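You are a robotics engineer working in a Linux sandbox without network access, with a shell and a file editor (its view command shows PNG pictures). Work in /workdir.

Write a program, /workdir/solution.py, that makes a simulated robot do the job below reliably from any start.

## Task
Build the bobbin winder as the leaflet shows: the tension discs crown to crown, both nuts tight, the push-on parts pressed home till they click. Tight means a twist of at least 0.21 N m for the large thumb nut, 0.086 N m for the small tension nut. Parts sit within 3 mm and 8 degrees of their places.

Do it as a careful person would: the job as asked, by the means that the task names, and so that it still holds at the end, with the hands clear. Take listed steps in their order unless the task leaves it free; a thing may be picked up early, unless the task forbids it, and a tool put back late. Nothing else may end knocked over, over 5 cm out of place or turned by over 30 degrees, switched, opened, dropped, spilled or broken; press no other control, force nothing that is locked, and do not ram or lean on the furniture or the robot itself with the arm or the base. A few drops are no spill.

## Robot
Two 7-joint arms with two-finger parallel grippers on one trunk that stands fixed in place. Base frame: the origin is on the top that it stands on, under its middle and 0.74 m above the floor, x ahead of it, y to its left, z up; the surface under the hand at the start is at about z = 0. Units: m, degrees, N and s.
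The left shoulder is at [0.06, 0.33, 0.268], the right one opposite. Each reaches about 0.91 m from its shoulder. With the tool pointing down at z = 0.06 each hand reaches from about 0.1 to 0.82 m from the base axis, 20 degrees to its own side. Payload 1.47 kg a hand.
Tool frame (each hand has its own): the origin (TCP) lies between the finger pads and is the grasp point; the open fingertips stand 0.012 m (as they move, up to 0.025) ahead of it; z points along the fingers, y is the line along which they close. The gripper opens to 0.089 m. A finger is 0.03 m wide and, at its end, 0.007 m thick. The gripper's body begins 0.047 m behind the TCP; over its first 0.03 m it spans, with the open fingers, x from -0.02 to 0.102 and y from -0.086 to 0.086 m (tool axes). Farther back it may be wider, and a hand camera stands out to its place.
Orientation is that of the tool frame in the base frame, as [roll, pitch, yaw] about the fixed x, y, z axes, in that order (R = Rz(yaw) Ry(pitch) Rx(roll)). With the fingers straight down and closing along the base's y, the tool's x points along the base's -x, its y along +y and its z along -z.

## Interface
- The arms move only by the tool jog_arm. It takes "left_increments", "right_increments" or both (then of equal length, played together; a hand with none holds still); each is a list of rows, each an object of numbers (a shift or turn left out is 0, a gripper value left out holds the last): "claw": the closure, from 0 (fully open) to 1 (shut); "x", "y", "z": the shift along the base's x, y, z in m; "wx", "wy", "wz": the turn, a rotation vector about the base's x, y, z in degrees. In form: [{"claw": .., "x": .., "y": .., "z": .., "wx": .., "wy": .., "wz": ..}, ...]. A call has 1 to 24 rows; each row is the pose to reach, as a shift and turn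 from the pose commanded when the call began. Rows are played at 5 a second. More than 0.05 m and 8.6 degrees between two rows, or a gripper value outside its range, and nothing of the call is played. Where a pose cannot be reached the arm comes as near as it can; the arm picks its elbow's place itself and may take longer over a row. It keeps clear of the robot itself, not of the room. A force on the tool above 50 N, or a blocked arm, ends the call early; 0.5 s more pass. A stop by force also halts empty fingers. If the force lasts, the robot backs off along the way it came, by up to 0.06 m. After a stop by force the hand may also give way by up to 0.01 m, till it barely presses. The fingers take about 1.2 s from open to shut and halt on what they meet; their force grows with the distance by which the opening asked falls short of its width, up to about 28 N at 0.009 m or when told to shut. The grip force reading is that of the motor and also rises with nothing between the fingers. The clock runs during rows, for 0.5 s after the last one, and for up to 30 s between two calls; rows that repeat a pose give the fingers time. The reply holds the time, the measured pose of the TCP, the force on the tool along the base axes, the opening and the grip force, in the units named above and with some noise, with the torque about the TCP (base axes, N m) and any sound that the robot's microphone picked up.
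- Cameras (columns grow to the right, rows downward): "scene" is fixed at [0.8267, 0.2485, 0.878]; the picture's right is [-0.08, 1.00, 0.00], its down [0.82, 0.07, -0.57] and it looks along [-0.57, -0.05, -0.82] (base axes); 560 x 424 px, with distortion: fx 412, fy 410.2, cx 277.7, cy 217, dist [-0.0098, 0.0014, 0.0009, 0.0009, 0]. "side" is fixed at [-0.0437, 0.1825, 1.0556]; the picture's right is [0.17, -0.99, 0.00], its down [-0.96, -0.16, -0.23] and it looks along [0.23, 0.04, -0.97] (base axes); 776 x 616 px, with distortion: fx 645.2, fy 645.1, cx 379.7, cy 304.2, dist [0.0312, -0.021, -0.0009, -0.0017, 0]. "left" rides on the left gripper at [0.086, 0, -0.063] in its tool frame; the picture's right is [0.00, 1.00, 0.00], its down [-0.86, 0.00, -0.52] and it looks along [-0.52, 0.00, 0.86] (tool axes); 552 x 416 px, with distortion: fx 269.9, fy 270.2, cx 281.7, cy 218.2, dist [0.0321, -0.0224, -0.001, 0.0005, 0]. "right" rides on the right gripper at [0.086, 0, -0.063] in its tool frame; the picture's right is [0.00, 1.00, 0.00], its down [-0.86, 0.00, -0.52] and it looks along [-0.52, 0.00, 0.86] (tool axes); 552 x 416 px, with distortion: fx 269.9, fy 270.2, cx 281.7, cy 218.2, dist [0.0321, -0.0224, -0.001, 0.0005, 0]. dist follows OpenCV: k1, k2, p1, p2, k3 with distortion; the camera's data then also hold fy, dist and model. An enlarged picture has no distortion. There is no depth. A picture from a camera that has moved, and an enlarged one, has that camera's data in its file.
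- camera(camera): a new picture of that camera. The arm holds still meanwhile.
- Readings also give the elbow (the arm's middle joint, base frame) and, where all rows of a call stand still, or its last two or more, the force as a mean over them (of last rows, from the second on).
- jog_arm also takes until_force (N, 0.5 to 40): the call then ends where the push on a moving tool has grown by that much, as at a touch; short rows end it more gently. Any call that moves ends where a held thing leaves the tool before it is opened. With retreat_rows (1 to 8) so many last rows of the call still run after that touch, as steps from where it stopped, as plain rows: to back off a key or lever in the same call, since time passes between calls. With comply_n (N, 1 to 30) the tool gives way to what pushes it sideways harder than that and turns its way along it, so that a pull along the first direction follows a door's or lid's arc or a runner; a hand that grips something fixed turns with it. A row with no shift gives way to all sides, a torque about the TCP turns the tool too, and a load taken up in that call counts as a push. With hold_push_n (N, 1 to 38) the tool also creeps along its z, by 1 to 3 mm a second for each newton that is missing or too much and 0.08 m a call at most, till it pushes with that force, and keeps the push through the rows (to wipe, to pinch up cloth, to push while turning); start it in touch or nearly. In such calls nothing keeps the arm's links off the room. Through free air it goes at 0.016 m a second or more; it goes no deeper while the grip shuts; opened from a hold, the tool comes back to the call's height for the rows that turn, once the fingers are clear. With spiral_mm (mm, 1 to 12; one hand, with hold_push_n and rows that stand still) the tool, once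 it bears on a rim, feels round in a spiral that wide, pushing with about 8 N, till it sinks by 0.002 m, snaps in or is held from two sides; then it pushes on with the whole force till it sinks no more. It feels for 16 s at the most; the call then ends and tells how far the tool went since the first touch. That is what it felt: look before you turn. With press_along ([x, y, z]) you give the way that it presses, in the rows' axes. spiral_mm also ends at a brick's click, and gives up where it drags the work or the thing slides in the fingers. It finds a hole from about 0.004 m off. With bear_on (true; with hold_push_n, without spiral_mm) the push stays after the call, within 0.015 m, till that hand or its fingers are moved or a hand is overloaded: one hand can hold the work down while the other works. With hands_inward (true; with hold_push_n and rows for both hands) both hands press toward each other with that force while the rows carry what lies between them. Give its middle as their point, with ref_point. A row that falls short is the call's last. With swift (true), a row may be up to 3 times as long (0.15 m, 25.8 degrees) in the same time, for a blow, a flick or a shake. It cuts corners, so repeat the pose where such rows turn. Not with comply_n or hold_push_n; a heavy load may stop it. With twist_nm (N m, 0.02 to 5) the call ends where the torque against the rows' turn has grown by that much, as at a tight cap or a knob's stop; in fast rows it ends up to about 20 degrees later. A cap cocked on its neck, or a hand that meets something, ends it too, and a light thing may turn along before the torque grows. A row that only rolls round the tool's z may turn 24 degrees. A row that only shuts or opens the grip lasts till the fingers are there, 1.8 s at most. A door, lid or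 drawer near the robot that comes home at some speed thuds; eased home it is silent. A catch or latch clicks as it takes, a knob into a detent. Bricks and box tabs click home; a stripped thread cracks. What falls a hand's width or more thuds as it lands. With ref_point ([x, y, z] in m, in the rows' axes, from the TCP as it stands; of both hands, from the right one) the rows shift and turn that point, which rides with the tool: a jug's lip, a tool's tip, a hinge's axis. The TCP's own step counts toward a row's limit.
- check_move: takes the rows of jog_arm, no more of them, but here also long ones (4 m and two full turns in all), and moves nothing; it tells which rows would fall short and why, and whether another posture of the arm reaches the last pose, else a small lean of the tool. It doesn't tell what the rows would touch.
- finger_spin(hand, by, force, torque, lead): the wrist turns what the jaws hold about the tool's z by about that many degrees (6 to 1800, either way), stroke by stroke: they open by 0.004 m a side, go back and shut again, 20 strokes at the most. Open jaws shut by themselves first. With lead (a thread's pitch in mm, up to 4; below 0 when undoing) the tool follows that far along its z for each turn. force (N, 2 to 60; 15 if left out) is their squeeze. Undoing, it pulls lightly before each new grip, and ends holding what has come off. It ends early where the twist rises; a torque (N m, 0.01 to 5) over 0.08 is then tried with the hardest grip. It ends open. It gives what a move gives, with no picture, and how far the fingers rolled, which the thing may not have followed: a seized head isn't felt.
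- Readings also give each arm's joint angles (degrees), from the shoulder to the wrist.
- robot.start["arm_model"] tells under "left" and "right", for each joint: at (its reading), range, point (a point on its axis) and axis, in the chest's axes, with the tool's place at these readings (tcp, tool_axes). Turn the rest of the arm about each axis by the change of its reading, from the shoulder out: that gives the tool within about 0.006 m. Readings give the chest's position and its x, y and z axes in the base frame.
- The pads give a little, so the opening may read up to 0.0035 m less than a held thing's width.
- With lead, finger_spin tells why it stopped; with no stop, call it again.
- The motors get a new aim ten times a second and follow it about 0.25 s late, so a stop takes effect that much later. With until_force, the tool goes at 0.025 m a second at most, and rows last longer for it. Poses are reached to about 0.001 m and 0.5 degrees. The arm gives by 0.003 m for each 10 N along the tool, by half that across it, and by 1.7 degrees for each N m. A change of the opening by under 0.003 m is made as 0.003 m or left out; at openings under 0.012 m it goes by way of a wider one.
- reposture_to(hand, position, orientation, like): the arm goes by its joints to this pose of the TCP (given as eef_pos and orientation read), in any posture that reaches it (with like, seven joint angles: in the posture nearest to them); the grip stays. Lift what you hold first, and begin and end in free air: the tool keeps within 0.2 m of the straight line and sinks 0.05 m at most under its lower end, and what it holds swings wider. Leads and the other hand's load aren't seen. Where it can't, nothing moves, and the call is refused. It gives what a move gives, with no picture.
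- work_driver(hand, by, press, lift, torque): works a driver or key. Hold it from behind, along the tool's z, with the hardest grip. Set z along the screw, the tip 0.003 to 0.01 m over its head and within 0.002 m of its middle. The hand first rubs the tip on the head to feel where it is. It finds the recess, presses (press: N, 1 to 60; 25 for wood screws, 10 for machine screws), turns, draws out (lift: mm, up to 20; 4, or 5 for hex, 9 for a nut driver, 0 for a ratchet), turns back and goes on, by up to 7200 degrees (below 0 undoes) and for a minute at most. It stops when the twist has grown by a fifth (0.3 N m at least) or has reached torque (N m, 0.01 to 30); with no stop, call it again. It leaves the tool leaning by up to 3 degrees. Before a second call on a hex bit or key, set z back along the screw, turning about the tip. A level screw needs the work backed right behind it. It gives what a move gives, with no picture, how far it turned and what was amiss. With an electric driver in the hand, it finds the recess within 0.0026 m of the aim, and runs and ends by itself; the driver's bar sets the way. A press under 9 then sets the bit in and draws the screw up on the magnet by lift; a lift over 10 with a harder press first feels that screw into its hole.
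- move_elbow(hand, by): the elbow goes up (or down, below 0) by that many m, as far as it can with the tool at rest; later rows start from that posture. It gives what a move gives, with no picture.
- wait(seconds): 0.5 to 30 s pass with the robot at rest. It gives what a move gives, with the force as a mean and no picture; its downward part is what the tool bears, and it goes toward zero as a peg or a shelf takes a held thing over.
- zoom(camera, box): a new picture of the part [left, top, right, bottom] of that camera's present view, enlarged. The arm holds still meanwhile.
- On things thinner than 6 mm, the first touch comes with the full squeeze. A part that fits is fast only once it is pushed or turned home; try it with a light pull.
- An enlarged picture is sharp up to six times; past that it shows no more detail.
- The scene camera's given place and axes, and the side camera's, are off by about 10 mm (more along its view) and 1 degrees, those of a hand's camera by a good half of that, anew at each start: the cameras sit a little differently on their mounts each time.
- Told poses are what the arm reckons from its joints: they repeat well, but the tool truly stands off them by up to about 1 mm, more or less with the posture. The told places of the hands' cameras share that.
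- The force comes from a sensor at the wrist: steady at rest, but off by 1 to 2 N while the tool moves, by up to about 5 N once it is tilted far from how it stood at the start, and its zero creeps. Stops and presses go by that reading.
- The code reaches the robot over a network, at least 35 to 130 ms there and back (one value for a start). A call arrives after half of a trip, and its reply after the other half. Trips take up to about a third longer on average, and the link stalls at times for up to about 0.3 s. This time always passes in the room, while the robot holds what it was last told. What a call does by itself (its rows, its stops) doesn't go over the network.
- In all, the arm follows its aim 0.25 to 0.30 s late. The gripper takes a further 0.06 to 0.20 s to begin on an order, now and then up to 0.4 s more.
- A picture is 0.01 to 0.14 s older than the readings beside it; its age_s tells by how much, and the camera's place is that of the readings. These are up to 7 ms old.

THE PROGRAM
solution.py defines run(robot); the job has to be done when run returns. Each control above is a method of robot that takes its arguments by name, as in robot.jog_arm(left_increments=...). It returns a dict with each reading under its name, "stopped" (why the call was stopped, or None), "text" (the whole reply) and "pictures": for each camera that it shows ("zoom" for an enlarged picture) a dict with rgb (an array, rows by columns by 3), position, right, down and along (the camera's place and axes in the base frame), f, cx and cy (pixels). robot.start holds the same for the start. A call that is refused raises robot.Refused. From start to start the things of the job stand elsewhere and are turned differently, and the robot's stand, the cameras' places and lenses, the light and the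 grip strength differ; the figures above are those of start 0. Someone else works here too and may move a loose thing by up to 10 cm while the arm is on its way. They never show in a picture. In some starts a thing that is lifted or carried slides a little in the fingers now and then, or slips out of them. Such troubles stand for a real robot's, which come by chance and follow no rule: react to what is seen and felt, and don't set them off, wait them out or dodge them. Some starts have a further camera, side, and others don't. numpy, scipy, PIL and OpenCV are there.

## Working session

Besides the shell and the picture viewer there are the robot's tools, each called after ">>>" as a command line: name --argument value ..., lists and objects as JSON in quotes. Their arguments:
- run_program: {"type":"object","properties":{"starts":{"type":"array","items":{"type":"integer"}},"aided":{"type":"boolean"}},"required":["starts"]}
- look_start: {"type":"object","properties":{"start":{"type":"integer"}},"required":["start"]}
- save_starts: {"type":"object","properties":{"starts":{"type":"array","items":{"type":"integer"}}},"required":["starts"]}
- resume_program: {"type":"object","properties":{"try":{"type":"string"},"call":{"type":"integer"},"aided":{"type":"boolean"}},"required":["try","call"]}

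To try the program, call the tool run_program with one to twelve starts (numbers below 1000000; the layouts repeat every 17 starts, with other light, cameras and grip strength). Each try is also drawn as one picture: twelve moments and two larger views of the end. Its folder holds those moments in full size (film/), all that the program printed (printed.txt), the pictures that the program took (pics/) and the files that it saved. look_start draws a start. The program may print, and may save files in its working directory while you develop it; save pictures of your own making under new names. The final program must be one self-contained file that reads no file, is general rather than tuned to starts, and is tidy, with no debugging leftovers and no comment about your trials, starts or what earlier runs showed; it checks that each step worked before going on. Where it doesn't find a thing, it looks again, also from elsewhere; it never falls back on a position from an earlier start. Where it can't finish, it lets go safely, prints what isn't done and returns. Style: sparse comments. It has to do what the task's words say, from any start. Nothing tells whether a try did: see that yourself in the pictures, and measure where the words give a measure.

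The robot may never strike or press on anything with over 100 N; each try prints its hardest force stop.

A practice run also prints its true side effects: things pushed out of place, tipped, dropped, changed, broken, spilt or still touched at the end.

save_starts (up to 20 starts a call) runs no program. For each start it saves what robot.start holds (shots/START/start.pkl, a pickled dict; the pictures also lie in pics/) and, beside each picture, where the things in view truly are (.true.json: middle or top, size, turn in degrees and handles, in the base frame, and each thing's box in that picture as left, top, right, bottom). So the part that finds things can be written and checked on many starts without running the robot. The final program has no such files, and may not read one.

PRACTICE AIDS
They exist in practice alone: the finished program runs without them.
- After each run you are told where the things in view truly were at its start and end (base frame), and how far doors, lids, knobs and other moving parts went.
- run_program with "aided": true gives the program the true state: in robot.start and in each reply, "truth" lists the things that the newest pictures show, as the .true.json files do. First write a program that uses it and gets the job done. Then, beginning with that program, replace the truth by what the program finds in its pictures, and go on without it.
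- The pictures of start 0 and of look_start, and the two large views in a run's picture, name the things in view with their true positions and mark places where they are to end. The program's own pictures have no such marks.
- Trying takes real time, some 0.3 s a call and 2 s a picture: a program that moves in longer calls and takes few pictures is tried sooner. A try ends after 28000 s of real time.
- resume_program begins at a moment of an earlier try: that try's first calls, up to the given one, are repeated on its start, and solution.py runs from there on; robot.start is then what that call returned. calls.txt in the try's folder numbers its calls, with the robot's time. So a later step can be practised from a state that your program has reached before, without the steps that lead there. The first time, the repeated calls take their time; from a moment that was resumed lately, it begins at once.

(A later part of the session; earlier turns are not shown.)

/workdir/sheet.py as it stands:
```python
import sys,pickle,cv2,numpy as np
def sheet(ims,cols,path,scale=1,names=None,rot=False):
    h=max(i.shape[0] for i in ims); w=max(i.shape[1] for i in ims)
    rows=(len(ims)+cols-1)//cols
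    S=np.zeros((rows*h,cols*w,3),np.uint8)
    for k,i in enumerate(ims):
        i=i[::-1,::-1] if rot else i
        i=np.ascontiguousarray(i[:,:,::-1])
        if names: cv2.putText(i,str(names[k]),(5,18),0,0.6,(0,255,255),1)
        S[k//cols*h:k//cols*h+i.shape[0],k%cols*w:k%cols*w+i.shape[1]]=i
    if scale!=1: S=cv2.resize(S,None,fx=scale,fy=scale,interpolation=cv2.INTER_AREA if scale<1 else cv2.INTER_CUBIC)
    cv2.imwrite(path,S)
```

```bash
cd /workdir && cat src/50_job.py; cat dev/trace.py dev/x_job.py dev/resume0.py dev/rv.py dev/sec.sh dev/show.py
```

```text
# ---------------------------------------------------------------- building

CARRY_HEIGHT = 68
SUPPORTS = ('bench', 'board', 'plate')
Goal = namedtuple('Goal', 'pose rise lifts spins')


def squared(pose):
    """The same axis and foot, with x in the upright plane through the axis."""
    axis = axis_of(pose)
    return frame(place_of(pose), heading(axis) * Z) @ frame(turn=angle_between(axis, Z) * Y)


def reversed_pose(name, pose):
    return pose @ frame(PARTS[name].solid.height * Z, 180 * X)


class Job(Store):
    """Puts the parts on, one after the other."""

    def host_of(self, name):
        """The body that a part goes onto, with its pose on the plate."""
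        host = PARTS[name].host
        if host == 'crank pin':
            return bodies_of('wheel', self.built['wheel'])[1]
        return (FIXTURES[host], on_plate(np.eye(4), host)) if host in FIXTURES else (PARTS[host].solid, self.built[host])

    def home(self, hand, name):
        return hand.plate @ frame((*place_of(self.host_of(name)[1])[:2], PARTS[name].seat))

    def assembly(self, hand):
        fixtures = [(solid, on_plate(np.eye(4), site)) for site, solid in FIXTURES.items()]
        parts = [body for name, pose in self.built.items() for body in bodies_of(name, pose)]
        return [(solid, hand.plate @ pose) for solid, pose in fixtures + parts]

    def goal_of(self, hand, name):
        part = PARTS[name]
        rise = max(part.entry + 28, CARRY_HEIGHT - TOP) - part.seat
        lifts = [0] if name in NUTS else np.arange(0, min(part.entry - part.seat - 4, 24), 2)
        return Goal(self.home(hand, name), rise, lifts, [0] if name == 'wheel' else YAWS)

    def grasps(self, name, pose, tilts):
        """Tool poses that take a part across its axis with the fingertips clear of its support, and their costs."""
        part, found = PARTS[name], []
        contact = apply(pose, part.height * Z)
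        headroom = contact[2] - self.level_under(contact) - 0.8
        for yaw in YAWS:
            for tilt in tilts:
                tool = squared(pose) @ downward(yaw, tilt)
                lean, roll, down = -tool[2, :3]
                room = min(headroom - abs(roll) * (part.width / 2 + 7), part.depth + 12 * abs(lean))
                aside = np.clip(FINGER_HALF_WIDTH - room / (2 * abs(lean) + 1e-6), 0, 10)
                depth = min(part.depth, (room - (FINGER_HALF_WIDTH - aside) * abs(lean)) / max(down, 0.1))
                if down > 0.45 and abs(roll) < 0.4 and depth > min(2.5, headroom - 0.3):
                    at = contact - tool[:3, :3] @ (np.sign(lean) * aside, 0, tip_reach(part.width) - depth)
                    found.append((moved(tool, at - place_of(tool)), abs(tilt) / 25 + 2 * lean ** 2 + 12 * abs(roll) + 4 / depth))
        return found

    def place_options(self, hand, name, grip, goal):
        """Ways to bring a part, gripped like this, to a goal; it may be let go a little above it."""
        options = []
        for lift in goal.lifts:
            poses = [moved(goal.pose @ frame(turn=spin * Z) @ inverse(grip), lift * Z) for spin in goal.spins]
            options += self.options(hand, poses, PARTS[name].width + 7, goal.rise - lift, 0.3 * lift, held=(name, 'unseen'))
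            if options and min(option.cost for option in options) < 0.3 * lift + 2.5:
                break
        return sorted(options, key=lambda option: option.cost)

    def plan(self, name, pose, goal_for, hands=None):
        """Ways to pick a part from which it can be brought to its goal, the best first, and the part's pose for each."""
        part, plans, onward = PARTS[name], [], {}
        poses = [pose, reversed_pose(name, pose)] if name in REVERSIBLE else [pose]
        rise = max(CARRY_HEIGHT, part.solid.height * abs(pose[2, 2]) + 25 - part.height + part.depth)
        for tilts in ([0], [0, 15, -15, 30, -30, 45, -45, 55, -55, 63, -63, 70, -70])[:1 if name in NUTS else 2]:
            for hand, pose in ((hand, pose) for hand in hands or self.ready_hands() for pose in poses):
                grasps = self.grasps(name, pose, tilts)
                picks = self.options(hand, [tool for tool, _ in grasps], part.width + 11, rise, [cost for _, cost in grasps],
                                     near=(name, *SUPPORTS), held=('unseen',)) if grasps else []
                for pick in picks[:60]:
                    grip = inverse(pick.pose) @ pose
                    key = (hand.side, *np.round(np.r_[place_of(grip), 20 * grip[:3, 0 if name == 'wheel' else 2]]))
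                    if key not in onward:
                        onward[key] = self.place_options(hand, name, grip, goal_for(hand))[:1]
                    plans += [(pick._replace(cost=pick.cost + place.cost + 0.5 * (hand is not self.busy)), pose)
                              for place in onward[key]]
            if plans and min(pick.cost for pick, _ in plans) < 11:
                break
        return sorted(plans, key=lambda plan: plan[0].cost)

    def descend(self, hand, target, step, force, **manner):
        """Moves straight to a target unless something is touched on the way; tells whether it was."""
        return bool(self.jog(hand, target, step=step, until_force=force, **manner)['stopped'])

    def pick(self, name, goal_for):
        """Takes a loose part; returns the hand, or None if no grasp leads to the goal."""
        part = PARTS[name]
        for _ in range(4):
            plans = self.plan(name, self.loose[name].pose, goal_for)
            option = self.reach([pick for pick, _ in plans])
            if option is None:
                return None
            hand, planned = option.hand, next(pose for pick, pose in plans if pick is option)
            self.set_jaws(hand, part.width + 11)
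            if not self.inspect(hand, name):
                raise Trouble(f'the {name} is not where it was')
            pose = self.loose[name].pose
            pose = reversed_pose(name, pose) if name in REVERSIBLE and axis_of(pose) @ axis_of(planned) < 0 else pose
            before, after = (apply(each, part.height * Z) for each in (planned, pose))
            swing = frame(turn=np.degrees(np.cross(axis_of(planned), axis_of(pose))))
            twist = norm(turn_between(planned, pose)) if name == 'wheel' else angle_between(axis_of(planned), axis_of(pose))
            if norm(after - before) < 3 and abs(after - before)[2] < 1 and twist < 4:
                self.grasp(hand, name, pose, frame(after) @ swing @ frame(-before) @ option.pose, option.hover)
                return hand
        raise Trouble(f'the {name} could not be measured')

    def grasp(self, hand, name, pose, target, hover):
        part = PARTS[name]
        top = max(apply(pose, skin_of(part.solid)[:, :3])[:, 2])
        clear = max(top + 5 - apply(target, finger_spheres(part.width)[:, :3])[:, 2].min(), 8)
        self.jog(hand, moved(target, clear * Z))
        touched = self.descend(hand, self.corrected(hand, moved(target, 3 * Z)), 4, 4)
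        touched = touched or self.descend(hand, self.corrected(hand, target), 1, 3)
        if touched:
            self.jog(hand, moved(hand.aim, 0.5 * Z))
        if hand.pose[2, 3] < target[2, 3] + 2.5:
            self.jog(hand, hand.aim, 0, dwell=2)
        if not part.width - 4 < hand.width < part.width + 2:
            self.set_jaws(hand, part.width + 11)
            self.jog(hand, hover)
            raise Trouble(f'the fingers missed the {name}')
        grip = inverse(hand.pose) @ pose
        contact = apply(grip, part.height * Z)
        square = frame(turn=np.degrees(np.cross(axis_of(grip), unit(axis_of(grip) * [1, 0, 1]))))
        self.take(hand, name, frame(contact * [1, 0, 1]) @ square @ frame(-contact) @ grip)
        self.forget(middle_of(name, pose), 5)
        self.sort_out()
        self.jog(hand, moved(hand.aim, 6 * Z), step=3)
        self.jog(hand, moved(hand.aim, (hover[2, 3] - hand.aim[2, 3]) * Z))

    def take(self, hand, name, grip):
        hand.held, hand.held_width, hand.grip = name, hand.width, grip
        hand.load = carried(grip[None], skin_of(PARTS[name].solid))[0]

    def let_go(self, hand, hover):
        width = hand.width
        hand.empty()
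        self.set_jaws(hand, width + 9)
        self.jog(hand, moved(hand.aim, (hover[2, 3] - hand.aim[2, 3]) * Z))

    def measure_grip(self, hand):
        """Sees how the part sits between the fingers."""
        name, solid = hand.held, PARTS[hand.held].solid
        view = self.zoom(hand, middle_of(name, hand.pose @ hand.grip), 16 + 2 * max(solid.radius, solid.height / 2))

        def bodies(x):
            return [(view, *body) for body in bodies_of(name, view.tool @ swung(name, hand.grip, x))]

        x = fit(bodies, np.zeros(6), [1.5, 0.5, 0.15, 0.7, 3, 2], [2, 1.2, 0.7, 0.4, 0.3])
        free = fit(bodies, x, [1.5, 0.5, 3, 0.7, 3, 2], [0.7, 0.4, 0.3])
        log('GRIP', name, x, free, view.support(*bodies(x)[0][1:]), view.support(*bodies(free)[0][1:]))
        self.take(hand, name, swung(name, hand.grip, x))

    def measure_home(self, hand, name):
        """Sees where the part in the hand has to go."""
        home, (solid, on) = self.home(hand, name), self.host_of(name)
        host = hand.plate @ on
        view = self.zoom(hand, apply(home, (PARTS[name].entry - PARTS[name].seat - 6 * (solid is not HOLE)) * Z), 34)
        others = [body for body in self.assembly(hand) if not np.allclose(body[1], host)]
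        others += bodies_of(name, view.tool @ hand.grip)
        x = fit(lambda x: [(view, solid, moved(host, (*x, 0)))], [0, 0], [1.5, 1.5], [2, 1.2, 0.7, 0.4, 0.3], others)
        share, length = view.support(solid, moved(host, (*x, 0)), others)
        log('HOME', name, x, share, length)
        return moved(home, (*x, 0)) if share > 0.35 and length > 12 else home

    def foot_height(self, hand):
        return apply(inverse(hand.plate) @ hand.pose @ hand.grip, (0, 0, 0))[2]

    def tool_for(self, hand, pose):
        """The tool's pose that brings the held part to a pose with the least turn."""
        now = hand.aim @ hand.grip
        if hand.held != 'wheel':
            pose = frame(place_of(pose), np.degrees(np.cross(axis_of(now), axis_of(pose)))) @ moved(now, -place_of(now))
        return pose @ inverse(hand.grip)

    def thread_on(self, hand, name):
        """Brings the held part onto the tip of its host; returns the tool's pose with the part home."""
        part = PARTS[name]
        self.measure_grip(hand)
        target = self.tool_for(hand, self.measure_home(hand, name))
        above = part.entry - part.seat
        self.jog(hand, moved(target, (above + 3) * Z), dwell=1)
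        log('ERR', place_of(hand.pose - hand.aim))
        target = self.corrected(hand, target)
        self.descend(hand, moved(target, (above - 4) * Z), 1, 6)
        log('ENTRY', name, self.foot_height(hand) - part.entry, place_of(hand.pose - hand.aim))
        if self.foot_height(hand) > part.entry - 2.5 and name not in NUTS:
            self.jog(hand, hand.aim, dwell=2, hold_push_n=10, spiral_mm=3, press_along=[0, 0, -1])
            log('SPIRAL', name, self.foot_height(hand) - part.entry)
            if self.foot_height(hand) > part.entry - 2:
                raise Trouble(f'the {name} would not go on')
            target = moved(target, place_of(hand.pose - target) * [1, 1, 0])
        return target

    def put_on(self, hand, name):
        part = PARTS[name]
        option = self.reach(self.place_options(hand, name, hand.grip, self.goal_of(hand, name)))
        if option is None:
            raise Trouble(f'the {name} cannot be brought to its place')
        lift = (option.pose @ hand.grip)[2, 3] - self.home(hand, name)[2, 3]
        target, clicks = self.thread_on(hand, name), self.clicks
        if name in NUTS:
            self.screw_down(hand, name)
        else:
            if self.foot_height(hand) > part.seat + lift + 5:
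                self.descend(hand, moved(target, (lift + 3) * Z), 4, 8)
            self.descend(hand, moved(target, (lift - 1.5 * (lift < 1)) * Z), 1, 6)
            log('SEAT', name, lift, self.foot_height(hand) - part.seat)
            if lift < 1 and (name in PUSH_ON or self.foot_height(hand) > part.seat + 1) and self.clicks == clicks:
                self.descend(hand, moved(target, -14 * Z), 1, 38)
                log('PUSH', name, self.foot_height(hand) - part.seat, self.clicks - clicks)
        self.built[name] = inverse(hand.plate) @ self.home(hand, name)
        self.let_go(hand, option.hover)
        self.sort_out()
        if name in PUSH_ON and self.clicks == clicks:
            self.press(name)
        self.check_seat(self.busy, name)

    def screw_down(self, hand, name):
        pitch, twist = NUTS[name]
        held, grip = hand.held, hand.grip
        hand.held = None
        for _ in range(4):
            reply = self.call('finger_spin', hand=hand.side, by=1800, force=15, torque=1.3 * twist, lead=pitch)
            hand.aim = hand.pose
            log('SPIN', self.foot_height(hand), reply['text'])
            if reply['stopped']:
                break

    def press(self, name):
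        """Presses a part home from above with the fingertips."""
        part, width = PARTS[name], PUSH_ON.get(name, 0)
        options = []
        for hand in self.ready_hands():
            top = apply(self.home(hand, name), (part.solid.height + tip_reach(width)) * Z)
            options += self.options(hand, [moved(downward(yaw), top) for yaw in YAWS], width, 45, hand is not self.busy,
                                    near=(name, part.host), held=('unseen',))
        option = self.reach(sorted(options, key=lambda option: option.cost))
        if option is None:
            raise Trouble(f'the {name} cannot be pressed')
        hand, clicks = option.hand, self.clicks
        self.set_jaws(hand, width)
        self.jog(hand, moved(option.pose, (min(part.entry - part.seat, 18) + 2) * Z))
        self.descend(hand, self.corrected(hand, moved(option.pose, -2 * Z)), 2, 4)
        log('TOUCH', name, hand.pose[2, 3] - option.pose[2, 3])
        self.descend(hand, moved(hand.aim, -(14 + hand.pose[2, 3] - option.pose[2, 3]) * Z), 1, 38)
        log('PRESS', name, hand.pose[2, 3] - option.pose[2, 3], self.clicks - clicks)
        self.jog(hand, option.hover, part.width + 11)

    def check_seat(self, hand, name):
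        part, home = PARTS[name], self.home(hand, name)
        view = self.zoom(hand, middle_of(name, home), 22 + 2.2 * max(part.solid.radius, part.solid.height / 2))
        others = [(solid, pose) for solid, pose in self.assembly(hand) if solid is not part.solid]
        height = max(np.arange(-3, part.entry - part.seat + 2, 0.7),
                     key=lambda z: np.prod(view.support(part.solid, moved(home, z * Z), others, 0.6)))
        x = fit(lambda x: [(view, part.solid, swung(name, home, x))], [0, 0, height, 0, 0, 0], [0.3, 0.3, 1, 2, 2, 1], [1, 0.6, 0.4], others)
        log('CHECK', name, x, view.support(part.solid, swung(name, home, x), others))
        if name == 'wheel':
            self.built[name] = inverse(hand.plate) @ self.turned_to_pin(view, home)
            log('WHEEL', heading(self.built[name][:3, 0]))

    def build(self, name):
        if not self.sure_of(name):
            self.search([name], place_of(self.plate))
        if name not in self.loose:
            raise Trouble(f'the {name} was not found')
        hand = self.pick(name, lambda hand: self.goal_of(hand, name))
        if hand is None:
            raise Trouble(f'the {name} is out of reach')
        self.put_on(hand, name)


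# ======== development trace (not part of the final program)
import pickle, time, os
np.set_printoptions(precision=2, suppress=True, linewidth=200)
TR = dict(n=0, views=[], t=0, truth={})
import builtins
def log(*a):
    if 'f' not in TR: TR['f'] = open('log.txt', 'w')
    builtins.print(*a, file=TR['f'], flush=True)
def print(*a):
    builtins.print(*a); log('PRINT', *a)
def _short(v):
    if isinstance(v, list) and v and isinstance(v[0], dict):
        return f"{len(v)}r:" + ' '.join(f"{k}={x * (1000 if k in 'xyz' else 1):.2f}" for k, x in v[-1].items() if abs(x) > 1e-5 or k == 'claw')
    if isinstance(v, list): return str(np.round(v, 3).tolist())
    return str(v)
def _call(self, control, **a):
    try:
        r = _call0(self, control, **a)
    except self.robot.Refused as e:
        log('  REFUSED', control, {k: _short(v) for k, v in a.items()}, e); raise
    TR['t'] = r.get('t', TR['t']); TR['last'] = r
    if 'truth' in r: TR['truth'] = r['truth']
    side = a.get('hand') or a.get('camera') or ('left' if 'left_increments' in a else 'right')
    h = self.hands[side == 'right']
    if control in ('zoom', 'camera'):
        TR['pic'] = r['pictures'].get('zoom') or r['pictures'][side]
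    else:
        extra = ''
        if control == 'wait': h = TR.get('hand', h)
        TR['hand'] = h
        if control == 'reposture_to': extra = 'dq %s' % np.abs(np.degrees(h.joints) - a['like']).max().round(); a = dict(hand=side, like=[round(x) for x in a['like']])
        lines = [l for l in r['text'].split('\n') if not l.startswith(('left_', 'right_', 'chest', 't:', 'truth', 'left joints', 'right joints', 'stopped in row'))]
        log(f"  [{TR['t']:.1f}] {control}", ' '.join(f'{k}:{_short(v)}' for k, v in a.items()), '->', place_of(h.pose).round(1), f'w{h.width:.1f}', 'F', h.force.round(1), extra, (r['stopped'] or '')[:90], '|', ' / '.join(lines)[:400])
    return r
_call0 = Rig.call; Rig.call = _call
def _zoom(self, hand, point, span):
    v = _zoom0(self, hand, point, span); v.id = len(TR['views'])
    TR['views'].append(dict(pic=TR['pic'], mount=hand.mount.copy(), tool=hand.pose.copy(), width=hand.width, side=hand.side, point=np.array(point), span=span, truth=TR['truth'], t=TR['t'], tag=TR.get('tag'), fn=__import__('sys')._getframe(1).f_code.co_name, grip=hand.grip, held=hand.held, built=dict(getattr(self, 'built', {})), loose={n: g.pose for n, g in getattr(self, 'loose', {}).items()}))
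    log(f'  view {v.id} {hand.side} at', np.round(point), span)
    return v
_zoom0 = Rig.zoom; Rig.zoom = _zoom
def dump(job):
    st = {k: v for k, v in vars(job).items() if k in ('plate', 'room', 'board', 'leaflet', 'built', 'start_shape')}
    st['things'] = {k: [tuple(b) for b in v] for k, v in job.things.items()}
    st['hands'] = {h.side: (h.mount, h.plate) for h in job.hands}
    pickle.dump(dict(views=TR['views'], state=st, start=job.robot.start, extra=TR.get('extra')), open('out.pkl', 'wb'))


def run(robot):
    job = Job(robot)
    try:
        TR['tag'] = 'survey'
        job.survey()
        log('LOOSE', {n: round(g.score) for n, g in job.loose.items()})
        for name in PARTS:
            TR['tag'] = name; log('=====', name, time.process_time())
            try:
                job.build(name)
            except Trouble as e:
                print('TROUBLE', name, e)
                for h in job.hands:
                    if h.held: job.let_go(h, moved(h.aim, 60 * Z))
                if name in ('bush', 'spindle', 'wheel', 'spool pin'): break
    finally:
        dump(job)


def restore0(robot, run, start, index):
    o = pickle.load(open(f'/workdir/runs/{run:03d}_start{start}/out.pkl', 'rb'))
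    now = dict(robot.start); robot.start.update({**o['start'], **{k: v for k, v in now.items() if k != 'pictures'}})
    job = Job(robot); e = o['views'][index]
    for k, v in o['state'].items():
        if k == 'things': job.things = {n: [Block(*b) for b in bl] for n, bl in v.items()}
        elif k == 'hands':
            for h in job.hands: h.mount, h.plate = v[h.side]
        else: setattr(job, k, v)
    job.built = dict(e['built']); job.sightings = [{n: Guess(60, 0.8, p)} for n, p in e['loose'].items()]
    hand = job.busy = job.hands[e['side'] == 'right']
    if e['held']: job.take(hand, e['held'], e['grip'])
    job.sort_out()
    return job, hand
def tr(name):
    for t in TR['last'].get('truth', []):
        if name in t['name']: log('   TRUTH', t['name'], t['centre'], t['tilt'], t['yaw'], t['foot_top_z'])
from load import *
import glob
class Dummy:
    class Refused(Exception): pass
def loadrun(r):
    d=sorted(glob.glob(f'/workdir/runs/{int(r):03d}_*'))[0]
    o=pickle.load(open(d+'/out.pkl','rb')); o['dir']=d
    return o
def mkview(o,i,final=True):
    e=o['views'][i]
    return View(e['pic'],o['state']['hands'][e['side']][0] if final else e['mount'],e['tool'],e['width'])
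def mkjob(o,cls=None):
    r=Dummy(); r.start=o['start']; j=(cls or Bench)(r)
    for k,v in o['state'].items():
        if k=='things': j.things={n:[Block(*b) for b in bl] for n,bl in v.items()}
        elif k=='hands':
            for h in j.hands: h.mount,h.plate=v[h.side]
        else: setattr(j,k,v)
    return j
def loadrun2(r,s):
    d=f'/workdir/runs/{int(r):03d}_start{s}'; o=pickle.load(open(d+'/out.pkl','rb')); o['dir']=d; return o
SURVEY={s:(9 if s in (0,2,4,8) else 7 if s==3 else 10) for s in range(17)}
NAMES={'axle bush':'bush','drive wheel':'wheel','flat washer':'washer','bobbin spindle':'spindle','steel bobbin':'bobbin','tension disc':'disc','tension spring':'spring','felt pad':'felt','mint thread spool':'spool','large thumb nut':'large nut','crank knob':'knob','rubber tyre':'tyre','small tension nut':'small nut','guide post':'guide post','spool pin':'spool pin','spool stopper':'stopper'}
def tname(t):
    n=NAMES.get(t['name'],t['name'])
    return n if n!='disc' else 'lower disc' if t['tilt']<90 else 'upper disc'
def truths(o,upto=None):
    T={}
    for e in o['views'][:upto]:
        for t in e['truth']: T[tname(t)]=t
    return T
#!/bin/bash
# sec.sh run start part [width]
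awk -v p="===== $3" 'index($0,"===== ")==1{on=(index($0,p)==1)} on' /workdir/runs/$(printf %03d $1)_start$2/log.txt | grep -v '^left_\|^right_\|^chest\|^t:\|^truth' | sed 's/left_increments://;s/right_increments://;s/jog_arm/jog/;s/  */ /g' | cut -c1-${4:-210}
from rv import *
# show.py run start cols scale idx...
o=loadrun2(sys.argv[1],sys.argv[2]); ids=[int(a) for a in sys.argv[5:]]
sheet([np.asarray(o['views'][i]['pic']['rgb']) for i in ids],int(sys.argv[3]),'/workdir/v/a.png',float(sys.argv[4]),[f"{i} {o['views'][i]['tag']} {o['views'][i]['fn']}" for i in ids])
```

View /workdir/start0/pics/000_scene.png

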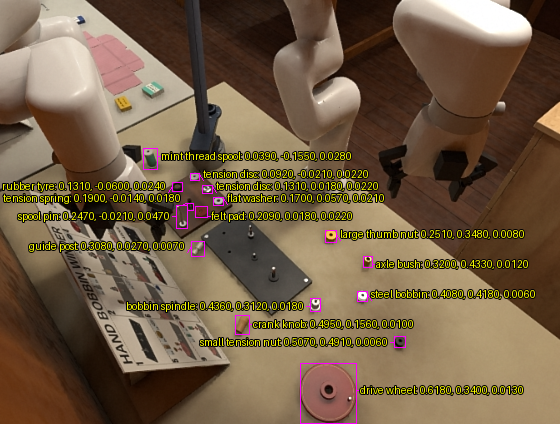

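```bash
cd /workdir && cat dev/fitk.py dev/x_e2.py dev/x_e3.py; ls runs; dev/sec.sh 11 7 bush; dev/sec.sh 11 7 tyre
```

```text
from rv import *
from scipy.optimize import nnls
o=loadrun2(16,7); j=mkjob(o)
A=[];B=[];rows=[]
for side,q,pose,t,F,M in o['extra']:
    h=j.hands[side=='right']; L=h.links(q[None])[0]
    ax=np.einsum('jab,jb->ja',L[:7,:3,:3],h.axes); pt=np.einsum('jab,jb->ja',L[:7,:3,:3],h.points)+place_of(L[:7])
    J=np.c_[np.cross(ax,place_of(pose)-pt),ax]  # mm/rad
    tau=J[:,:3]@F/1000+J[:,3:]@M
    d=np.r_[place_of(pose-t),np.radians(turn_between(t,pose))]
    z=axis_of(pose); Fz=z*(z@F)
    if F[2]>3:
        a=np.c_[(J*tau[:,None]).T,np.r_[Fz,0,0,0],np.r_[F-Fz,0,0,0],np.r_[0,0,0,M]]
        A.append(a*np.array([1,1,1,200,200,200])[:,None]);B.append(d*[1,1,1,200,200,200])
        rad=unit((place_of(pose)-h.foot)*[1,1,0]); rows.append((side,round(norm((place_of(pose)-h.foot)[:2])),round(-pose[2,2],1),F[2],F@rad,d[2],d[:3]@rad))
A=np.vstack(A);B=np.concatenate(B); c,_=nnls(A,B); print('K Nm/rad',1/(c[:7]+1e-9),c[7:],'res',(A@c-B).reshape(-1,6).std(0),B.reshape(-1,6).std(0))
for r in rows[::2]: print(r[:3],np.array(r[3:]))


def run(robot):
    job, hand = restore0(robot, 11, 3, 100)
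    def raw(target, dwell=2, step=4, **m):
        rows = job.rows(hand, target, None, step)
        r = job.call('jog_arm', left_increments=rows + rows[-1:] * dwell, **m); hand.aim = target; return r
    try:
        T = hand.aim
        job.call('wait', seconds=1); log('open', hand.torque, hand.force)
        job.jog(hand, T, 0, dwell=2); log('shut', hand.torque, hand.width, TR['last']['left_finger_force'])
        for a in list(range(1, 6)) + list(range(8, 50, 3)):
            r = raw(frame(place_of(T), -a * Z) @ moved(T, -place_of(T)))
            log(a, 'turn %.1f' % turn_between(T, hand.pose)[2], 'M', TR['last']['left_ft_torque'], 'F', hand.force, r.get('heard'))
        log(r["left joints allow a turn about the tool's z of"])
        job.set_jaws(hand, 42); log('open', hand.torque); tr('nut')
    finally:
        dump(job)


def run(robot):
    job, hand = restore0(robot, 11, 7, 69)
    data = TR['extra'] = []
    try:
        for hand in job.hands:
            job.set_jaws(hand, 0)
            for tilt, (u, v) in ((0, (100, -30)), (0, (-110, 0)), (-55, (100, 35))):
                poses = [moved(downward(yaw, tilt), apply(hand.plate, (u, v, 0))) for yaw in YAWS]
                poses = [moved(p, (hand.plate[2, 3] + 1.5 - apply(p, finger_spheres(0)[:, :3])[:, 2].min()) * Z) for p in poses]
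                o = job.reach(job.options(hand, poses, 0, 60, near=('plate',), held=('unseen',)))
                if o is None: continue
                job.jog(hand, moved(o.pose, 2 * Z), dwell=2); rest, rest_m = hand.force, hand.torque
                for k in range(14):
                    t = moved(o.pose, -2 * k * Z)
                    if k > 5: t = moved(t, job.random.normal(0, 1.2, 3) * [1, 1, 0])
                    rows = job.rows(hand, t); job.call('jog_arm', **{hand.side + '_increments': rows * 2}); hand.aim = t
                    data.append((hand.side, hand.joints, hand.pose, t, hand.force - rest, hand.torque - rest_m))
                    if hand.force[2] - rest[2] > 30: break
                job.jog(hand, o.hover)
    finally:
        dump(job)
002_start8
003_start3
004_start3
005_start3
006_start3
007_start3
008_start3
009_start0
009_start2
009_start4
009_start8
010_start1
010_start10
010_start11
010_start12
010_start13
010_start14
010_start15
010_start16
010_start5
010_start6
010_start7
010_start9
011_start3
011_start7
012_start7
013_start7
014_start3
015_start3
016_start7
===== bush 19.227266057
 [121.0] reposture_to hand:left like:[13, -10, 0, 151, 0, 39, 46] -> [403.4 251.7 102.1] w88.8 F [ 0.1 0.1 -0.3] dq 1.0 | 
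 [123.0] jog 2r:claw=0.70 -> [403.4 252. 102.2] w26.5 F [ 0.1 0.3 -0.3] | 
 [124.0] wait seconds:0.5 -> [403.4 252. 102.2] w26.5 F [ 0.1 0.3 -0.3] | 
 view 70 left at [403. 252. 12.] 48.730000000000004
 [125.3] jog 2r:x=0.02 y=-0.63 z=-48.19 wx=-0.09 wy=0.13 -> [402.6 251.8 53.8] w26.5 F [ 0.2 0. -0.1] | 
 [126.9] jog 5r:x=0.24 y=-0.21 z=-16.79 until_force:4 -> [402.9 251.6 37.1] w26.5 F [ 0.2 0.3 -0.3] | 
 [128.3] jog 4r:x=-0.06 z=-3.00 until_force:3 -> [402.9 251.7 34.4] w26.5 F [ 0. 0.2 -0.3] | 
 [130.0] jog 3r:claw=1.00 -> [403. 251.7 34.3] w15.5 F [ 0. 0.2 -0.2] | 
 [131.0] jog 2r:z=6.00 -> [402.8 251.7 40.2] w15.5 F [ 0. 0.1 -0.6] | 
 [132.0] jog 2r:z=61.99 -> [402.7 251.8 102.5] w15.5 F [ 0.3 0.2 -0.7] | 
 [133.3] reposture_to hand:left like:[37, -22, 0, 158, 0, 43, 34] -> [307.6 144.1 118.4] w15.5 F [ 0.3 0.2 -0.7] dq 1.0 | 
 [134.4] wait seconds:0.5 -> [308. 144.5 118.3] w15.5 F [ 0.2 0.3 -0.7] | 
 view 71 left at [307. 144. 96.] 40.3
GRIP bush [ 0.13 -0.02 0.07 -0. -0.49 -0. ] [-0.39 0.03 0.6 -0.06 -0.17 -0.01] (0.6779725833227331, 152.92148417492882) (0.7734404772191263, 152.92148417492882)
 view 72 left at [308. 144. 50.] 34
HOME bush [-0.28 0.26] 0.9157598328082722 172.69763258635183
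 [135.6] jog 2r:x=-0.61 y=0.26 z=-24.93 wx=-0.03 wy=-0.49 -> [307.5 144.9 93.9] w15.5 F [ 0. -0.1 -0.6] | 
ERR [-0.05 0.22 0.5 ]
 [137.7] jog 8r:x=0.05 y=-0.22 z=-7.00 until_force:6 -> [308.1 144.6 86.4] w15.5 F [ 0.2 0. -0.5] | 
ENTRY bush -3.997456938881683 [0.49 0.14 0. ]
 [139.9] jog 8r:z=-31.00 until_force:8 -> [307.5 144.6 54.9] w15.5 F [ 0. 0.1 -0.8] | 
 [141.5] jog 5r:z=-4.50 until_force:6 -> [308.1 144.5 52.4] w15.5 F [-0.2 0.6 2.3] | 
SEAT bush -3.552713678800501e-15 0.002930671477741953
 [142.8] jog 2r:claw=0.72 -> [307.8 144.5 51.1] w24.4 F [ 0.2 0.1 -0.4] | 
 [143.8] jog 2r:z=67.43 -> [307.5 144.8 118.9] w24.4 F [ 0.3 0. -0.1] | 
 [144.9] wait seconds:0.5 -> [307.4 144.9 118.5] w24.4 F [ 0.1 0.1 -0.5] | 
 view 73 left at [308. 144. 30.] 48.730000000000004
CHECK bush [ 0.12 0.06 -0.16 0.02 0.26 0. ] (0.9137116818575544, 134.25320035181866)
===== tyre 21.513647055
 [181.1] reposture_to hand:right like:[45, -36, 0, 117, 0, 99, 90] -> [ 250.6 -139.3 420.3] w88.8 F [-0.2 0. 0.2] dq 3.0 | 
 [182.9] reposture_to hand:left like:[90, 7, 0, 129, 1, 44, 35] -> [ 57.8 -129.7 114.6] w26.7 F [ 0.1 0. -0.6] dq 2.0 | 
 [184.3] jog 2r:claw=0.56 -> [ 59.4 -129. 114.6] w38.8 F [ 0.2 0.1 -0.6] | 
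 [185.4] wait seconds:0.5 -> [ 59.4 -129. 114.5] w38.8 F [ 0.2 0.1 -0.5] | 
 view 78 left at [ 59. -129. 25.] 52.800000000000004
 [186.8] jog 2r:x=0.60 y=-1.67 z=-57.08 wx=0.06 wy=-0.64 wz=-0.00 -> [ 59.4 -131.4 57.3] w38.8 F [ 0.4 0.3 -0.3] | 
 [188.0] jog 3r:x=0.40 y=0.28 z=-8.48 until_force:4 -> [ 60.2 -131.4 49.1] w38.8 F [ 0.3 0.4 -0.1] | 
 [189.3] jog 4r:x=-0.40 y=0.28 z=-3.00 until_force:3 -> [ 60. -130.3 46.4] w38.8 F [ 0.1 0.3 -0.3] | 
 [190.9] jog 3r:claw=1.00 -> [ 60. -130.3 46.5] w27.6 F [0. 0.1 0. ] | 
 [191.9] jog 2r:z=6.00 -> [ 60.1 -130.3 52.2] w27.6 F [ 0.2 0.1 -0.4] | 
 [192.9] jog 2r:z=62.57 -> [ 59.8 -130.3 114.5] w27.6 F [ 0.3 0. -0.9] | 
 [194.8] reposture_to hand:left like:[50, -22, 0, 158, 0, 44, 65] -> [258.2 95.9 119.3] w27.6 F [ 0.2 0. -0.6] dq 0.0 | 
 [195.6] reposture_to hand:left like:[50, -18, 0, 160, 0, 38, 65] -> [257.8 95.9 93.7] w27.6 F [ 0.2 0.2 -0.2] dq 0.0 | 
 [196.8] wait seconds:0.5 -> [257.9 95.7 94.2] w27.6 F [ 0. 0.3 -0.3] | 
 view 79 left at [258. 96. 71.] 44.0
GRIP tyre [-0.27 -0.01 -0.05 -0.16 -0.36 0.01] [-0.14 -0.02 -0.17 -0.19 -0.27 0.02] (0.8632659692455342, 240.8044211660313) (0.8557426194810961, 240.8044211660313)
 view 80 left at [259. 96. 32.] 34
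HOME tyre [-0.33 -0.26] 0.8048946527438331 238.43678476778777
 [197.9] jog 2r:x=-0.19 y=-0.30 z=-27.16 wx=0.25 wy=-0.31 -> [257.9 95.7 67.5] w27.6 F [ 0.3 0.1 -0.4] | 
ERR [-0.1 0.62 0.13]
 [200.3] jog 8r:x=0.10 y=-0.62 z=-7.00 until_force:6 -> [258.3 94.5 62.7] w27.6 F [ 0.3 0. -0.4] stopped in row 8 (left hand): the force on the tool changed by as much as was asked; the c | 
ENTRY tyre -1.675507510580811 [ 0.23 -0.16 0.02]
 [208.2] jog 3r: hold_push_n:10 spiral_mm:3 press_along:[0, 0, -1] -> [257. 94.5 45.7] w27.2 F [0.6 0.8 0. ] stopped in row 3 (left hand): it sank and bears again, or is held from two sides; the comm | the left
SPIRAL tyre -18.66657645991669
 [209.5] jog 3r:z=-2.73 wx=-0.23 wy=0.70 wz=0.06 until_force:6 -> [257.2 94.5 45.7] w27.2 F [0.3 0.5 0.3] stopped in row 3 (left hand): the force on the tool changed by as much as was asked; the c | 
SEAT tyre 3.552713678800501e-15 1.2279294027855876
 [213.2] jog 16r:z=-15.23 until_force:38 -> [258. 94.7 39.6] w26.7 F [-4.4 9. 24.1] | heard: snap
PUSH tyre -4.870808633352009 0
 [215.0] jog 2r:claw=0.60 -> [258. 94.9 39.6] w36.0 F [ 0.2 0.3 -0.4] | 
 [216.0] jog 2r:z=54.93 -> [257.3 94.3 85.5] w36.0 F [ 0.2 0.2 -0.5] | 
 [217.1] reposture_to hand:left like:[50, -18, 0, 160, 0, 39, 65] -> [258.6 95.8 96.4] w36.0 F [ 0. 0.1 -0.6] dq 2.0 | 
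 [218.3] jog 2r:claw=0.77 -> [258.6 95.9 96.2] w20.0 F [ 0.1 0.2 -0.7] | 
 [219.1] jog 1r:z=-25.00 -> [258.5 95.5 70.8] w20.0 F [ 0.3 0. -0.5] | 
 [222.3] jog 12r:x=0.23 y=0.02 z=-22.00 until_force:4 -> [259.1 95.5 51.5] w20.0 F [-0.1 0.3 0.1] stopped in row 12 (left hand): the force on the tool changed by as much as was asked; the | 
TOUCH tyre 0.18284186507244726
 [225.9] jog 15r:z=-14.18 until_force:38 -> [259.5 94.1 51. ] w22.4 F [-7.6 8.6 33.9] | 
PRESS tyre -0.31715813492755274 0
 [226.8] jog 2r:x=-0.77 y=1.42 z=45.32 wx=-0.46 wy=0.19 wz=0.10 claw=0.56 -> [257.4 97.3 82.5] w38.4 F [ 0. -0.1 -0.6] | 
 [227.9] wait seconds:0.5 -> [257.6 97.3 82.2] w38.4 F [ 0.1 0.1 -0.6] | 
 view 81 left at [259. 96. 22.] 52.800000000000004
CHECK tyre [-0. 0.01 0.36 0.07 0.18 0. ] (0.8772481827461209, 158.83435050408272)
```

```bash
cd /workdir && cat dev/load.py dev/t_plan.py dev/t_plan2.py; nproc; free -g
```

```text
import glob,sys,pickle,json,time,os
sys.path.insert(0,'/workdir')
from sheet import sheet
exec(compile(''.join(open(f).read() for f in sorted(glob.glob('/workdir/src/[0-9]*.py'))),'solution.py','exec'))
np.set_printoptions(precision=2,suppress=True,linewidth=160)
def shot(i): return pickle.load(open(f'/workdir/shots/{i}/start.pkl','rb'))
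def truth(i):
    out=[]
    for f in sorted(glob.glob(f'/workdir/shots/{i}/pics/*.true.json')):
        for t in json.load(open(f))['things']:
            if not any(o['name']==t['name'] and o['centre']==t['centre'] for o in out): out.append(t)
    return out
def draw(view,bodies,im=None,col=(0,255,0)):
    im=view.rgb.astype(np.uint8).copy() if im is None else im
    for s,p in bodies:
        for u in view.outline(s,p,[(a,b) for a,b in bodies if b is not p])[1]:
            cv2.circle(im,(int(u[0]*16),int(u[1]*16)),8,col,-1,cv2.LINE_AA,4)
    return im
from rv import *
import sys
def log(*a): print(*a)
import load; load.log=log
def truejob(s):
    o=pickle.load(open(f'/workdir/dev/data/{s}.pkl','rb')); o['start']=shot(s); o['state'].pop('loose',0); j=mkjob(o,Job)
    for h in j.hands:
        if h.plate is None: h.plate=j.plate
    for n,f,i,rec in []: pass
    for s2,i,rec in REC:
        if s2==s and rec: j.note({r[0]:Guess(r[1],r[2],r[5]) for r in rec})
    for n,t in truths(o).items():
        if n not in j.loose and t['tilt']==0: j.note({n:Guess(50,1,frame((*(1000*np.array(t['centre'][:2])),0)))})
    for g in j.sightings:
        for n in g:
            p=g[n].pose
            if p[2,2]>0.99:
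                lv=min((0,4,12,20),key=lambda z:abs(z-p[2,3])); g[n]=g[n]._replace(pose=frame((*p[:2,3],lv)))
    j.sort_out()
    j.things['unseen'] = [box(frame(), (-900, -900, 0), (900, 900, 56))]
    return j
REC=pickle.load(open('/workdir/dev/rec0.pkl','rb'))+pickle.load(open('/workdir/dev/rec1.pkl','rb'))
if __name__=='__main__':
  for s in map(int,sys.argv[1:]):
    j=truejob(s); out=[]; t0=time.process_time()
    for n in PARTS:
        pl=j.plan(n,j.loose[n].pose,lambda h:j.goal_of(h,n))
        if pl:
            p,pose=pl[0]; grip=inverse(p.pose)@pose; q=j.place_options(p.hand,n,grip,j.goal_of(p.hand,n))[0]; j.busy=p.hand
            lift=(q.pose@grip)[2,3]-j.home(p.hand,n)[2,3]; a,b=np.degrees(np.arcsin(-p.pose[2,0])),np.degrees(np.arcsin(-q.pose[2,0]))
            out.append(f'{n[:7]}:{p.hand.side[0]}{p.cost:.0f}'+(f'/t{a:.0f},{b:.0f}' if abs(a)+abs(b)>1 else '')+(f'/+{lift:.0f}' if lift>.5 else ''))
        else: out.append(f'{n[:7]}:NONE')
        j.forget(middle_of(n,j.loose[n].pose),5); j.built[n]=inverse(j.plate)@j.home(j.hands[0],n); j.sort_out()
    print(s,' '.join(out),round(time.process_time()-t0),flush=True)
from t_plan import *
s=int(sys.argv[1]); name=sys.argv[2]
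j=truejob(s)
for n in PARTS:
    if n==name: break
    j.forget(middle_of(n,j.loose[n].pose),5); j.built[n]=inverse(j.plate)@j.home(j.hands[0],n); j.sort_out()
pose=j.loose[name].pose; part=PARTS[name]
print(pose, j.loose[name].score)
rise=68
for hand in j.hands:
  for tilt in [0, 15, -15, 30, -30, 45, -45, 55, -55, 63, -63, 70, -70]:
    g=j.grasps(name,pose,[tilt])
    if not g: continue
    P=np.array([t for t,_ in g])
    room=j.hand_room(P,part.width+11,near=(name,*SUPPORTS),held=('unseen',))
    picks=j.options(hand,P,part.width+11,rise,[c for _,c in g],near=(name,*SUPPORTS),held=('unseen',))
    print(hand.side,tilt,len(g),'room',room.round(1)[:8],len(picks))
    seen=set()
    for p in picks:
        grip=inverse(p.pose)@pose; key=tuple(np.round(np.r_[place_of(grip),20*grip[:3,2]]))
        if key in seen: continue
        seen.add(key)
        goal=j.goal_of(hand,name)
        Q=np.array([goal.pose@frame(turn=sp*Z)@inverse(grip) for sp in goal.spins])
        print('   ',key,round(p.cost,1),'place room',j.hand_room(Q,part.width+7,held=(name,'unseen')).round(0),[round(o.cost,1) for o in j.place_options(hand,name,grip,goal)[:2]])
2
               total        used        free      shared  buff/cache   available
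Mem:               3           0           3           0           0           3
Swap:              0           0           0
```

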